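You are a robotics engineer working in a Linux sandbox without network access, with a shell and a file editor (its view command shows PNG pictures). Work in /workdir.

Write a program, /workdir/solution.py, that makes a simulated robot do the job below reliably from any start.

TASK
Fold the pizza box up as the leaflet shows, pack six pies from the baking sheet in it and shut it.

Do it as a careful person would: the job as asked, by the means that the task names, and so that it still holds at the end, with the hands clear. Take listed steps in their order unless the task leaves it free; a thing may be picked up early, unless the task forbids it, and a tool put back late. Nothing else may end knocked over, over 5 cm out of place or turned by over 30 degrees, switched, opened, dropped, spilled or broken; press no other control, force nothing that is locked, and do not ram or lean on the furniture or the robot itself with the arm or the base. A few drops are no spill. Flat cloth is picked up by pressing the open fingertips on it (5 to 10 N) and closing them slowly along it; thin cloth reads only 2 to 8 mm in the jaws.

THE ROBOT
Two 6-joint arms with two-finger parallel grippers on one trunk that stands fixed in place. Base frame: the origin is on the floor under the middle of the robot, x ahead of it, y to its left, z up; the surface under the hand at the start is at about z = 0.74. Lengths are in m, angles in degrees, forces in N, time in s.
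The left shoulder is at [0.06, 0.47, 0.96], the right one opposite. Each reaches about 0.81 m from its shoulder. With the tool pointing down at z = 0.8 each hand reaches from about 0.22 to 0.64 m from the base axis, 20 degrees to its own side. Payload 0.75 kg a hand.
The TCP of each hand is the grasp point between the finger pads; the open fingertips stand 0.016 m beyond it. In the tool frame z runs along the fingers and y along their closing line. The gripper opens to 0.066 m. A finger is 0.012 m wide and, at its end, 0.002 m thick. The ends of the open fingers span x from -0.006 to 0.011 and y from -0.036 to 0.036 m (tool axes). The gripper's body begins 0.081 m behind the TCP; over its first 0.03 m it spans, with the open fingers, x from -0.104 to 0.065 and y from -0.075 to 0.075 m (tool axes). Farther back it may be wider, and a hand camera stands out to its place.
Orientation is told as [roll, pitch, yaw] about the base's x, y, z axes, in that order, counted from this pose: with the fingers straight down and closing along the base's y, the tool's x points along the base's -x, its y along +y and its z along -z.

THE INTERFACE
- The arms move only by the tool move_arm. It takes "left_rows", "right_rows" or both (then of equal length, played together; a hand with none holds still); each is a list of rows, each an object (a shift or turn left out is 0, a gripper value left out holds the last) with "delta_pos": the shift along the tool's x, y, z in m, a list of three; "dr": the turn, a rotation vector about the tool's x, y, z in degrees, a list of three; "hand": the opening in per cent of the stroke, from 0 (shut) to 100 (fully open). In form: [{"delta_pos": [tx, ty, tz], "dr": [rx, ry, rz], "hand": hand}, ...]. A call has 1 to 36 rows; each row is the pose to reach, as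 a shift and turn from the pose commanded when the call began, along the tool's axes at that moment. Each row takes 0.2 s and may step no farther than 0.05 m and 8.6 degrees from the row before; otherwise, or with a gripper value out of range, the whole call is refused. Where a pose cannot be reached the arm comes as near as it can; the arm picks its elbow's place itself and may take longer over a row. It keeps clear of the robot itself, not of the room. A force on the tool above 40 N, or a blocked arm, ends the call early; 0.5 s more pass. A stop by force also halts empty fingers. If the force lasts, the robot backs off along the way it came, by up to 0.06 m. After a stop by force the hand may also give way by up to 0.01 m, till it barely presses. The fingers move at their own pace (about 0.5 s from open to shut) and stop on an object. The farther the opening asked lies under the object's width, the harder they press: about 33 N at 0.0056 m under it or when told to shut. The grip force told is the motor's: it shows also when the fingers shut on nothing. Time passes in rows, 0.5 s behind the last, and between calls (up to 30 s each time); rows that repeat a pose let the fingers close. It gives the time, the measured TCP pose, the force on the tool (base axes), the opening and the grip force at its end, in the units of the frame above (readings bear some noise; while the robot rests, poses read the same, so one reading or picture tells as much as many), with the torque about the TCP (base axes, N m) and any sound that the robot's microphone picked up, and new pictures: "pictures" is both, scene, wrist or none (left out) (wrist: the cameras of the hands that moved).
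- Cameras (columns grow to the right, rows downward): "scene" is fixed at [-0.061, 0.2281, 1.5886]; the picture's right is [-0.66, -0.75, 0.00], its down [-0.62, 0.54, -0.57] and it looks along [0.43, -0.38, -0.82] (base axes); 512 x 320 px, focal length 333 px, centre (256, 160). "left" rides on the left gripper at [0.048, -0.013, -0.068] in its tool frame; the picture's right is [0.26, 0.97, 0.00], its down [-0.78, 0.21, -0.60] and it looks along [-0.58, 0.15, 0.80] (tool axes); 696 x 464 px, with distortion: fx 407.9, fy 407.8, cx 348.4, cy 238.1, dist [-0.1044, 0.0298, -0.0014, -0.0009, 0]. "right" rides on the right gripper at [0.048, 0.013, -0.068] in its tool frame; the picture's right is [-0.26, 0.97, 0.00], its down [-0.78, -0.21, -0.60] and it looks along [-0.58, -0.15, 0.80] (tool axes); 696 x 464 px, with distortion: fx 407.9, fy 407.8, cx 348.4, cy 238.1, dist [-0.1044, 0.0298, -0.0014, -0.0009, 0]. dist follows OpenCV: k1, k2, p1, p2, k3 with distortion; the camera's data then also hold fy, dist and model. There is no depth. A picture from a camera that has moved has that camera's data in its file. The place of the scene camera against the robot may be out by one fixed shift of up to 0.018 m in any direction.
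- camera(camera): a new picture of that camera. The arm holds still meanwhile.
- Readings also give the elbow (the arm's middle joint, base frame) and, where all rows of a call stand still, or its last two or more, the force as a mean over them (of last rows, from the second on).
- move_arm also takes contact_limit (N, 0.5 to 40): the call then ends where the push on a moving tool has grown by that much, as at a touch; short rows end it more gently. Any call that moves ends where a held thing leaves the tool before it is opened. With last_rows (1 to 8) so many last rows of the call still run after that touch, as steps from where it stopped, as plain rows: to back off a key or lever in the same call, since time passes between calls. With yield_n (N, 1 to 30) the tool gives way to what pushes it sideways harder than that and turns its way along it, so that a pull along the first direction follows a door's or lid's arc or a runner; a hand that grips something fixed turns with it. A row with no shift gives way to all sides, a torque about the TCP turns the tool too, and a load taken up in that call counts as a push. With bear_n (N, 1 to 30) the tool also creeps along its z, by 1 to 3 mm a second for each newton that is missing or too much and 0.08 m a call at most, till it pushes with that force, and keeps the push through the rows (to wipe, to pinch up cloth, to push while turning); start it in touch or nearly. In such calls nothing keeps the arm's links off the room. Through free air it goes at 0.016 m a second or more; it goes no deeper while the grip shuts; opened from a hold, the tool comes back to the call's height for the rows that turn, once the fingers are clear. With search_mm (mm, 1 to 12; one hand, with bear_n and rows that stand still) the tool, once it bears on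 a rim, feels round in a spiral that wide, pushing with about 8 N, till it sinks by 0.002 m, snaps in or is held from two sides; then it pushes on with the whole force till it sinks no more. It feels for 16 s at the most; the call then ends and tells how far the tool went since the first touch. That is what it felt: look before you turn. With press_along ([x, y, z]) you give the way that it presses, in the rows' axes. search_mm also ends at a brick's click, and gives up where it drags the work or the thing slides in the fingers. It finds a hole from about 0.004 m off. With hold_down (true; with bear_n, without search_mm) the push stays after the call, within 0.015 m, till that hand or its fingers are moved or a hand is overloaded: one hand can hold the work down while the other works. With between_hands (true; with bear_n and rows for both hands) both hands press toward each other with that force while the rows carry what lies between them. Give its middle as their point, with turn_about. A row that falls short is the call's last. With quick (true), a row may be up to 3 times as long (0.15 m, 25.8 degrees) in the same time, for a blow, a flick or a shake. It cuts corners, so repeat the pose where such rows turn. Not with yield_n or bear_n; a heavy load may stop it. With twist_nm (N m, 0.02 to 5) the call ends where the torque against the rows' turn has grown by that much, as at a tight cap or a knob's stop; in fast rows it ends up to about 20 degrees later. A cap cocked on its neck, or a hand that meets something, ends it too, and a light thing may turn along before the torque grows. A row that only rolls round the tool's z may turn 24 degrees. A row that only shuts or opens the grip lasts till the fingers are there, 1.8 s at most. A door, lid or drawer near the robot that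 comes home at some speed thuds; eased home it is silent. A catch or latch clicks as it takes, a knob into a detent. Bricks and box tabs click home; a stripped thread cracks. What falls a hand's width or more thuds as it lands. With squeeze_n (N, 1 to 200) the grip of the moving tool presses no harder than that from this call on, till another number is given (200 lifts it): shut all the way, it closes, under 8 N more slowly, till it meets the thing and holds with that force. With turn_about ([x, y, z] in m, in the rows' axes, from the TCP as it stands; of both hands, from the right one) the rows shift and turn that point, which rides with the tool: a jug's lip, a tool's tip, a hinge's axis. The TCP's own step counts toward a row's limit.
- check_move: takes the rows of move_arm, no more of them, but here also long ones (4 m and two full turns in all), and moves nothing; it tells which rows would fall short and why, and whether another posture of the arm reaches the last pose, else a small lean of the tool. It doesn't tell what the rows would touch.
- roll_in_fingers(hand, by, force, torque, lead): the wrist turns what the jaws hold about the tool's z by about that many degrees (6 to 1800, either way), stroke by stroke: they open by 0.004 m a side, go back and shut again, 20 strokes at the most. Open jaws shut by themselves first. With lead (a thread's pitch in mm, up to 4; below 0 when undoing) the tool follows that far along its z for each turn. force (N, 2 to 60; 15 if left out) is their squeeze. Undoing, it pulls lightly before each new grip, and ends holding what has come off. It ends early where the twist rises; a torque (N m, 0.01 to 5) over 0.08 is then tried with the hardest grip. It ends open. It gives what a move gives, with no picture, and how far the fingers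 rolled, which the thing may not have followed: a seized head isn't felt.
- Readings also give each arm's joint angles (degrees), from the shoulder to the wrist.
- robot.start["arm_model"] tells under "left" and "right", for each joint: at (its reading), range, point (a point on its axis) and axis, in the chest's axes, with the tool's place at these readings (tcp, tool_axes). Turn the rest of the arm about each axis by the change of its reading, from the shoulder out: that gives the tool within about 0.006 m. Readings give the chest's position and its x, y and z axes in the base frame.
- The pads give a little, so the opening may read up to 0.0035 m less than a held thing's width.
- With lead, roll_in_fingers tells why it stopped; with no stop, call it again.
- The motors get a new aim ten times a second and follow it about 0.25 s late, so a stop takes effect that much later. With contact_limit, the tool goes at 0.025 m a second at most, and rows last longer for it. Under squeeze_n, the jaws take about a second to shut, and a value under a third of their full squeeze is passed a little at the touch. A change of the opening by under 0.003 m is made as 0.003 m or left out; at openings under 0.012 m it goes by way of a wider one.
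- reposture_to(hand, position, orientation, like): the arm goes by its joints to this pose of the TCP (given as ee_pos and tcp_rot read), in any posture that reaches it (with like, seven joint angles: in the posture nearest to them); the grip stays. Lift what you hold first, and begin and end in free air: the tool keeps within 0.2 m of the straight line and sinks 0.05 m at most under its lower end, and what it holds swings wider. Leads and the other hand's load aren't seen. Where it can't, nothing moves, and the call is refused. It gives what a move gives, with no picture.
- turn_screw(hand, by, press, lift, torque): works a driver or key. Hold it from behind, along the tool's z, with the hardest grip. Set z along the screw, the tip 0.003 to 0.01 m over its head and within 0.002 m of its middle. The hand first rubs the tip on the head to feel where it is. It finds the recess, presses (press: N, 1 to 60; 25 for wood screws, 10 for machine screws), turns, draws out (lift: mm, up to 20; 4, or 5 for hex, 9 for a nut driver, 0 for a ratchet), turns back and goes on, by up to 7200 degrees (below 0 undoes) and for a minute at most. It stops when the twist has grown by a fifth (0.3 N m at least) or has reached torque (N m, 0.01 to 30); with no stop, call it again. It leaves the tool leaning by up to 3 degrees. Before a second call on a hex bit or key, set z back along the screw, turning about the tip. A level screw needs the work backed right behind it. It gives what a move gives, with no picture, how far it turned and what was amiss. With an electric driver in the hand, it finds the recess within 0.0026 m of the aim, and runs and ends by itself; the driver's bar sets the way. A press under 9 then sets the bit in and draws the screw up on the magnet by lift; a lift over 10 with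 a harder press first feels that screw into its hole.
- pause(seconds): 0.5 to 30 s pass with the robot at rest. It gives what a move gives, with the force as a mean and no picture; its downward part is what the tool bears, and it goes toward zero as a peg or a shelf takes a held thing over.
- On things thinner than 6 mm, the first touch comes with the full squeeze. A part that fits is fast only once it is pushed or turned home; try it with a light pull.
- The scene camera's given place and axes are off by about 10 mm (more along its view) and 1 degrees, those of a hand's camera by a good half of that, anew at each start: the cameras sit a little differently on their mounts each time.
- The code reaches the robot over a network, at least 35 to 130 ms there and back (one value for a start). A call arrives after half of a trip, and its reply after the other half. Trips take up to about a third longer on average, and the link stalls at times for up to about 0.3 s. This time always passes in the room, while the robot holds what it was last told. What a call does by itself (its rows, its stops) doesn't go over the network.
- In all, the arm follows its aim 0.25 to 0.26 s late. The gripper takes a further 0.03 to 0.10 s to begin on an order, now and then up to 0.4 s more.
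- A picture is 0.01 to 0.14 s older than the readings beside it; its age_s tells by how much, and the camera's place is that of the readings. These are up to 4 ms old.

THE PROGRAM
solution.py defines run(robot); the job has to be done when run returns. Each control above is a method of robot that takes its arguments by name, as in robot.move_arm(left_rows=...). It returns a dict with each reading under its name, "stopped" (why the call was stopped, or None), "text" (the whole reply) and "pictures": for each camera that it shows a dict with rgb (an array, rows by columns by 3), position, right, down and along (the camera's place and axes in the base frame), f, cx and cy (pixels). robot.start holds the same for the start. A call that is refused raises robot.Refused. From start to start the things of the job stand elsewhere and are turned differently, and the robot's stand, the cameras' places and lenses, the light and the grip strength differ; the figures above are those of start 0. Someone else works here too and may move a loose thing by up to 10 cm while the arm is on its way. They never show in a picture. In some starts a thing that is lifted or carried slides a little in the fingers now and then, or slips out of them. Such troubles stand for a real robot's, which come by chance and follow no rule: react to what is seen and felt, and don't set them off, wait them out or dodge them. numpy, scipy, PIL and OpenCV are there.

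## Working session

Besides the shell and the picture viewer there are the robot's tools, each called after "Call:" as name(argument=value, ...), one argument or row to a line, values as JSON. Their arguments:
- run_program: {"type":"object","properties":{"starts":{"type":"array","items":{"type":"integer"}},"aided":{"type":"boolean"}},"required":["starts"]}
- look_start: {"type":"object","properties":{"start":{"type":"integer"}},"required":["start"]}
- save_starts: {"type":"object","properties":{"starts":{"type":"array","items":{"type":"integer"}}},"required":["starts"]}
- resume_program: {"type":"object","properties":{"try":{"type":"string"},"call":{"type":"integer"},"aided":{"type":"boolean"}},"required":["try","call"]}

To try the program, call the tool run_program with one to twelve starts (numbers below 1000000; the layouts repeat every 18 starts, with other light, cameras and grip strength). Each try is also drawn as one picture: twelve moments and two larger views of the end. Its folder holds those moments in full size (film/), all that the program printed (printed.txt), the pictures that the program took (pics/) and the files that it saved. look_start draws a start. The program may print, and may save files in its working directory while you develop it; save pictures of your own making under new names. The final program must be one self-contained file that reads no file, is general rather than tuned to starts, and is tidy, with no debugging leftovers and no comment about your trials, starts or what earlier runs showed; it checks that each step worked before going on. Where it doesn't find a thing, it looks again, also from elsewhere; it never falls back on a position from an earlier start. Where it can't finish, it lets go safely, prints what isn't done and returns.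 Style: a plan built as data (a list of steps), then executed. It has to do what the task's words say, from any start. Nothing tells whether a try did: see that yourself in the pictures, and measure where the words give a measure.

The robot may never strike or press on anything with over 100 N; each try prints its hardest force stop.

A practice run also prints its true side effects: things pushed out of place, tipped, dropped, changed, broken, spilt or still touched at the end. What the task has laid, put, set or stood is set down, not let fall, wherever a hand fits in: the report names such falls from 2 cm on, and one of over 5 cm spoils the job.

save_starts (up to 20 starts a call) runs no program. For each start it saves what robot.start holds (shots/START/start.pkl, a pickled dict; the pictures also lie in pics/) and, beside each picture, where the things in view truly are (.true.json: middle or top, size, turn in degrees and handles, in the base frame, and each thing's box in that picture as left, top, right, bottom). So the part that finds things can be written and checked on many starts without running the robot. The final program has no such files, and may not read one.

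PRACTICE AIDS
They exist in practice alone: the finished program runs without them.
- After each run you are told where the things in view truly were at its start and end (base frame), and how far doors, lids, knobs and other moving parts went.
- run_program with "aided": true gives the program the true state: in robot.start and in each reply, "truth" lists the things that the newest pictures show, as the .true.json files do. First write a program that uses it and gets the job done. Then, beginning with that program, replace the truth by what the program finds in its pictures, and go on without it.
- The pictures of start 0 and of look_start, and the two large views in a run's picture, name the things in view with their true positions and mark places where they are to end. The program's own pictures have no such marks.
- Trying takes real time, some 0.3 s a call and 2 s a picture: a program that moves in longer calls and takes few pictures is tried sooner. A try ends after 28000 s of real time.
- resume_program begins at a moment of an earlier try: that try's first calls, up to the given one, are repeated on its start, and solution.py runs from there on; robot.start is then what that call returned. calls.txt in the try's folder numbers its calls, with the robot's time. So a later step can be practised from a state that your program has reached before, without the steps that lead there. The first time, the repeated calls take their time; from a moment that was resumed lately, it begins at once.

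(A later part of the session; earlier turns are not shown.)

Call:
resume_program(
  try="063_start0",
  call=699,
  aided=true,
)

```text
start 0: the program ran to its end; ended at 1588 s after 67 calls; force stops 0; side effects: pie box lid is still touched; picture: runs/065_start0/film.png
truly, at the start (base frame, m): pizza box middle [0.368, -0.277, 0.741], turned 178.0 degrees; pie middle [0.316, 0.184, 0.755], turned -74.0 degrees; pizza box inside top [0.368, -0.279, 0.743], turned 178.0 degrees; pie middle [0.413, 0.118, 0.755], turned 138.0 degrees; pie middle [0.479, 0.215, 0.755], turned -148.0 degrees; pie middle [0.331, 0.102, 0.755], turned 175.0 degrees; pie middle [0.494, 0.134, 0.755], turned 101.0 degrees; pie middle [0.397, 0.2, 0.755], turned -111.0 degrees; baking sheet middle [0.405, 0.159, 0.744], turned 101.0 degrees; pizza box front wall middle [0.373, -0.145, 0.741], turned to -0.0 degrees (shut 90.0, open 0.0); pizza box wall top middle [0.374, -0.116, 0.741], turned to -0.0 degrees (shut 90.0, open 0.0); pizza box right front ear middle [0.246, -0.14, 0.741], turned to -0.0 degrees (shut 90.0, open 0.0); pizza box inner wall middle [0.375, -0.088, 0.741], turned to 0.0 degrees (shut 90.0, open 0.0); pizza box right side middle [0.241, -0.273, 0.741], turned to 0.0 degrees (shut 90.0, open 0.0); pizza box left front ear middle [0.5, -0.149, 0.741], turned to -0.0 degrees (shut 90.0, open 0.0); pizza box left side middle [0.495, -0.281, 0.741], turned to 0.0 degrees (shut 90.0, open 0.0)
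truly, at the end (base frame, m): pizza box middle [0.41, -0.171, 0.742], turned -172.0 degrees; pie middle [0.316, 0.184, 0.755], turned -74.0 degrees; pizza box inside top [0.41, -0.172, 0.743], turned -172.0 degrees; pie middle [0.413, 0.118, 0.755], turned 138.0 degrees; pie middle [0.479, 0.215, 0.755], turned -148.0 degrees; pie middle [0.331, 0.102, 0.755], turned 175.0 degrees; pie middle [0.494, 0.134, 0.755], turned 101.0 degrees; pie middle [0.397, 0.2, 0.755], turned -111.0 degrees; pizza box left lid wing middle [0.531, -0.195, 0.864], turned to 7.9 degrees (shut 90.0, open 0.0); pizza box lid flap middle [0.404, -0.133, 0.918], turned to 99.6 degrees (shut 90.0, open 0.0); pizza box lid middle [0.416, -0.216, 0.863], turned to 57.7 degrees (shut 90.0, open 0.0); pizza box left side middle [0.51, -0.156, 0.767], turned to 90.3 degrees (shut 90.0, open 0.0); pizza box left back ear middle [0.497, -0.263, 0.767], turned to 88.9 degrees (shut 90.0, open 0.0); pizza box right lid wing middle [0.319, -0.213, 0.851], turned to 92.3 degrees (shut 90.0, open 0.0); pizza box wall top middle [0.395, -0.068, 0.793], turned to 81.6 degrees (shut 90.0, open 0.0); pizza box back wall middle [0.426, -0.282, 0.767], turned to 77.3 degrees (shut 90.0, open 0.0)
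truly, parts that move: pizza box front wall turns from 90 (shut) to 0 (open) degrees: -0 at the start, -0 to 89.5 on the way, 89.5 at the end; pizza box wall top turns from 90 (shut) to 0 (open) degrees: -0 at the start, -0 to 81.6 on the way, 81.6 at the end; pizza box right front ear turns from 90 (shut) to 0 (open) degrees: -0 at the start, -0 to -0 on the way, -0 at the end; pizza box inner wall turns from 90 (shut) to 0 (open) degrees: 0 at the start, 0 to 97.6 on the way, 97.5 at the end; pizza box right side turns from 90 (shut) to 0 (open) degrees: 0 at the start, 0 to 91.2 on the way, 91.2 at the end; pizza box left front ear turns from 90 (shut) to 0 (open) degrees: -0 at the start, -0 to -0 on the way, -0 at the end; pizza box left side turns from 90 (shut) to 0 (open) degrees: 0 at the start, 0 to 91.5 on the way, 90.3 at the end; pizza box lid flap turns from 90 (shut) to 0 (open) degrees: 100.3 at the start, 99.6 to 100.3 on the way, 99.6 at the end
] F [ 9.  1. -0.] w48 x=390 y=-196 yaw=0 tilt=0 back=60 lid=48 flap=100 far wing=47 near wing=96 
   left tip [-99. -58. 180.] F [-5. 12. -1.] w0 x=390 y=-196 yaw=0 tilt=0 back=60 lid=48 flap=100 far wing=47 near wing=96 
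== tuck [(64, 44, 100), (78, 48, 100)] @ 735
   (78, 48, 100) tip [ 80.  -8. 181.] F [-9. -4. -1.] w48 x=396 y=-191 yaw=4 tilt=0 lid=55 flap=100 far wing=47 near wing=96 
   left tip [-99.  -6. 139.] F [  4. -13.  -3.] w0 x=396 y=-191 yaw=4 tilt=0 lid=55 flap=100 far wing=47 near wing=96 
== tuck [(78, 48, 100), (87, 58, 100)] @ 738
   (87, 58, 100) tip [ 86.  38. 149.] F [-6. -5.  4.] w56 x=404 y=-183 yaw=8 tilt=2 lid=60 flap=100 far wing=44 near wing=93 
   left tip [-100.   30.  100.] F [  3. -10.  -3.] w0 x=404 y=-183 yaw=8 tilt=2 lid=60 flap=100 far wing=44 near wing=93 
== tuck [(87, 58, 100), (87, 58, 55)] @ 741
   (87, 58, 55) tip [ 92.  30. 139.] F [11.  6.  1.] w59 x=404 y=-182 yaw=8 tilt=0 back=76 lid=57 flap=100 far wing=42 near wing=94 
   left tip [-130.   28.  104.] F [ 3. -9. -4.] w0 x=404 y=-182 yaw=8 tilt=0 back=76 lid=57 flap=100 far wing=42 near wing=94 
== go @ 744
   gone tip [ 92.  30. 139.] F [11.  6.  1.] w59 x=404 y=-182 yaw=8 tilt=0 back=76 lid=57 flap=100 far wing=42 near wing=94 
== swing_lid [(87, 60, 33, 0)] @ 747
   (87, 60, 33, 0) tip [ 95.  24. 146.] F [8. 4. 0.] w64 x=404 y=-180 yaw=8 tilt=0 back=77 lid=58 flap=100 far wing=42 near wing=93 
== swing_lid [(88, 75, 33, 0)] @ 749
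   (88, 75, 33, 0) tip [ 97.  49. 108.] F [-5. -4.  4.] w64 x=410 y=-173 yaw=7 tilt=0 back=84 lid=68 flap=100 far wing=29 near wing=94 
== swing_lid [(88, 82, 33, 0)] @ 751
   (88, 82, 33, 0) tip [95. 58. 90.] F [-3. -2.  5.] w64 x=410 y=-173 yaw=7 tilt=0 back=86 lid=76 flap=100 far wing=14 
== swing_lid [(90, 88, 33, 0)] @ 753
   (90, 88, 33, 0) tip [94. 63. 69.] F [-6. -2.  7.] w64 x=410 y=-173 yaw=7 tilt=0 back=87 lid=86 flap=100 far wing=-6 
== final @ 755
   4 tip [94. 63. 70.] F [-1. -0.  5.] w64 x=410 y=-173 yaw=7 tilt=0 back=87 lid=85 flap=100 far wing=-6 
   8 tip [94. 63. 68.] F [-4. -2.  9.] w64 x=410 y=-173 yaw=7 tilt=0 back=87 lid=86 flap=100 far wing=-6 
   eased tip [93. 61. 72.] F [-4. -2.  0.] w64 x=410 y=-173 yaw=7 tilt=0 back=87 lid=84 flap=100 far wing=-3 
   up tip [ 93.  59. 161.] F [ 2.  2. -2.] w64 x=410 y=-171 yaw=8 tilt=0 back=78 lid=58 flap=100 far wing=8 near wing=92 
   later tip [ 95.  61. 169.] F [ 2.  1. -1.] w64 x=410 y=-171 yaw=8 tilt=0 back=77 lid=58 flap=100 far wing=8 near wing=92 
== end @ 766
```

```bash
cd /workdir; cut -c1-150 runs/065_start0/printed.txt | head -24; python3 - <<'E'
import numpy as np,cv2,glob
fs=sorted(glob.glob('runs/065_start0/pics/*scene.png'));print(len(fs))
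g=lambda im:(255*(im/255.)**.6).astype(np.uint8)
ims=[cv2.resize(g(cv2.imread(f)[10:210,200:400]),(450,450),interpolation=cv2.INTER_CUBIC) for f in [fs[i] for i in (1,3,4,5,7,9)]]
cv2.imwrite('pics/a.png',np.vstack([np.hstack(ims[:3]),np.hstack(ims[3:])]))
E
```

```text
== free_box @ 699
== inspect far side @ 703
 look0 sh0.69 ov0.95 at 398,-231,0 err[2.  2.4 0.6 0.5] far side=91/91.5
== move_box 395 -215 -10 @ 705
 look1 sh0.69 ov0.88 at 396,-217,-9 err[1.5 2.6 0.6 0.4] far side=91/91.5
== pre @ 712
== swing_lid [(15, 15, 33, 0), (25, 22, 33, 0), (40, 28, 33, 0)] True @ 713
   (40, 28, 33, 0) tip [  94. -212.  185.] F [ 7. -4. -2.] w66 x=395 y=-220 yaw=-9 tilt=0 back=37 lid=33 flap=100 far wing=47 near wing=96 
== swing_lid [(55, 35, 33, 0), (64, 44, 33, 0)] @ 716
   (64, 44, 33, 0) tip [ 95. -83. 205.] F [-6. -2. -2.] w66 x=395 y=-220 yaw=-9 tilt=0 back=62 lid=47 flap=100 far wing=47 near wing=96 
== swing_lid [(64, 44, 33, 20), (64, 44, 33, 40)] @ 718
   (64, 44, 33, 40) tip [ 93. -76. 195.] F [-8. -3. -1.] w66 x=395 y=-220 yaw=-9 tilt=0 back=61 lid=47 flap=100 far wing=47 near wing=96 
== come @ 720
   left tip [-140.  -84.  185.] F [ 1. -6.  1.] w0 x=395 y=-220 yaw=-9 tilt=0 lid=47 flap=100 far wing=47 near wing=96 
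== tuck [(64, 44, 40), (64, 44, 70)] @ 729
   (64, 44, 70) tip [ 87. -70. 198.] F [ 9.  3. -0.] w57 x=388 y=-209 yaw=-6 tilt=0 back=60 lid=47 flap=100 far wing=47 near wing=96 
   left tip [-117.  -60.  176.] F [-3. 10. -2.] w0 x=388 y=-209 yaw=-6 tilt=0 back=60 lid=47 flap=100 far wing=47 near wing=96 
== tuck [(64, 44, 70), (64, 44, 100)] @ 732
   (64, 44, 100) tip [ 80. -66. 201.] F [ 9.  1. -0.] w48 x=390 y=-196 yaw=0 tilt=0 back=60 lid=48 flap=100 far wing=47 near wing=96 
   left tip [-99. -58. 180.] F [-5. 12. -1.] w0 x=390 y=-196 yaw=0 tilt=0 back=60 lid=48 flap=100 far wing=47 near wing=96 
== tuck [(64, 44, 100), (78, 48, 100)] @ 735
   (78, 48, 100) tip [ 80.  -8. 181.] F [-9. -4. -1.] w48 x=396 y=-191 yaw=4 tilt=0 lid=55 flap=100 far wing=47 near wing=96 
   left tip [-99.  -6. 139.] F [  4. -13.  -3.] w0 x=396 y=-191 yaw=4 tilt=0 lid=55 flap=100 far wing=47 near wing=96 
== tuck [(78, 48, 100), (87, 58, 100)] @ 738
25
```

View /workdir/pics/a.png

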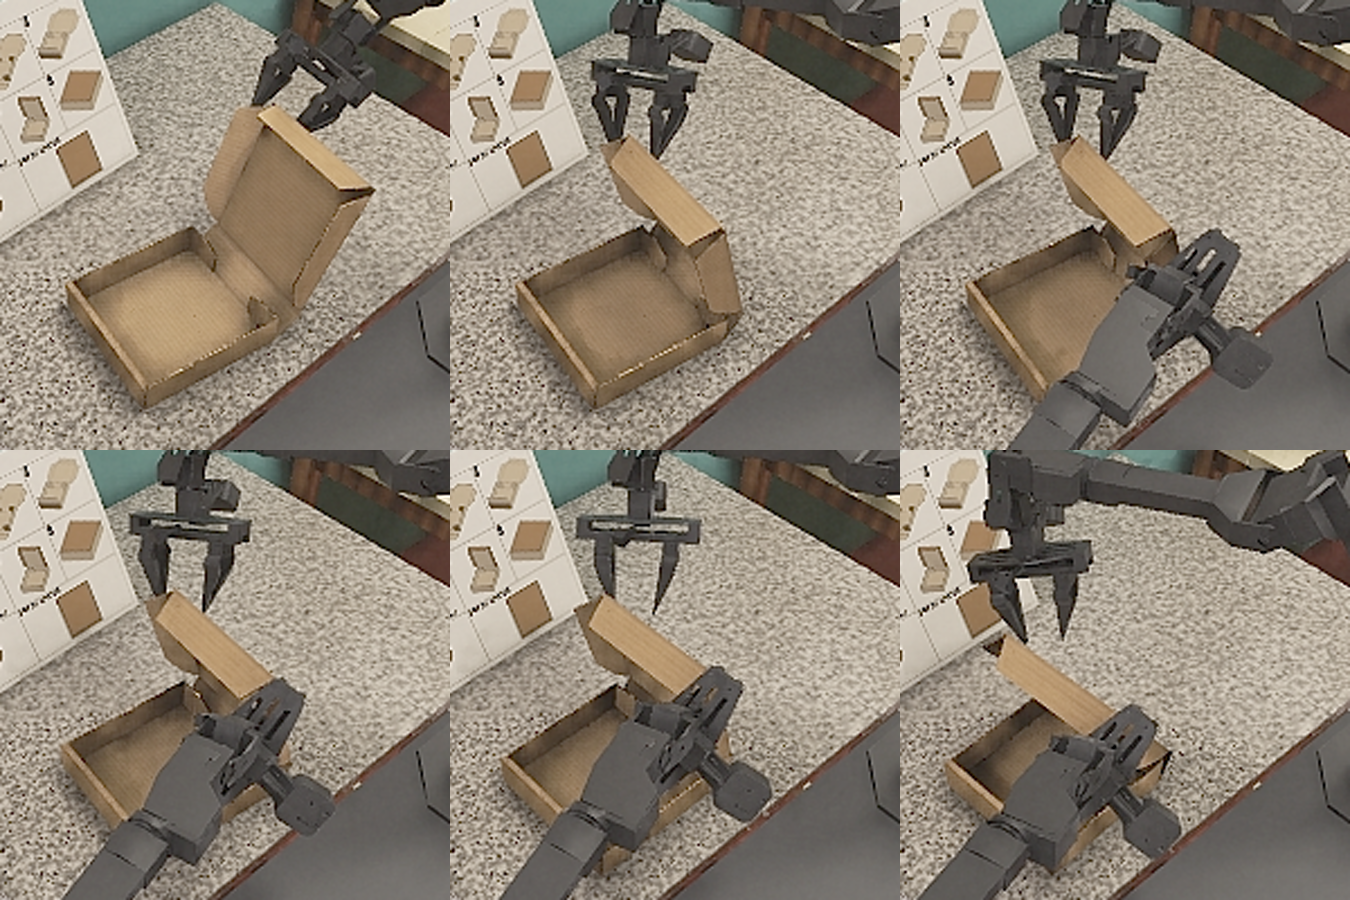

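```bash
cd /workdir; ls; wc -l src/* exp/*
```

```text
build.sh
dev
exp
pics
runs
shots
solution.py
src
start0
  309 src/a_arm.py
  262 src/b_box.py
  103 src/c_cal.py
  381 src/d_job.py
   66 src/z_dev.py
   10 exp/cal.py
   20 exp/e1.py
   19 exp/e2.py
 1170 total
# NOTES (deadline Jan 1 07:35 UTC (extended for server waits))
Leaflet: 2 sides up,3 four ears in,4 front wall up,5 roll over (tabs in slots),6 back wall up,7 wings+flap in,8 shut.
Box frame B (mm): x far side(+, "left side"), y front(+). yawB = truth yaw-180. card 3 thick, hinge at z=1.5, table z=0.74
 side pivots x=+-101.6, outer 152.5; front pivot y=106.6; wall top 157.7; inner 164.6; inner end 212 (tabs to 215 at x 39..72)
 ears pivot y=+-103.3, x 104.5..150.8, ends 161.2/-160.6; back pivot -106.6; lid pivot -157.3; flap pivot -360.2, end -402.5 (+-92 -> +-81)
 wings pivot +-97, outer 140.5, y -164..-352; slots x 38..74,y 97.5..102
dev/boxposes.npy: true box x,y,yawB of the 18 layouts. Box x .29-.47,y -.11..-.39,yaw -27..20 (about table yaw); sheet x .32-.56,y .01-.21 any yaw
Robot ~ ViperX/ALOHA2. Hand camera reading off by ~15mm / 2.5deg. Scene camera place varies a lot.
Arm FK at q=0 (right): waist z at (.06,-.47), shoulder z=.96 axis y, elbow +(.0595,0,.3) axis y, roll z, wrist pitch at +.3 (y), roll z, TCP +.2; tool axes = identity. left: mirrored (axes 0,3,5 negated)
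Hand cam mount truly off by up to 13 mm (calibrate from fingertips in picture); joint offsets up to 5 deg; offsets-only model leaves ~1.2mm/0.2deg.
dev/flat.py: outline of blank + edge fit (works). runs/003_start{0,7,2}/log.pkl: calibration pictures (last 4: opening 75,50,25,0)
```

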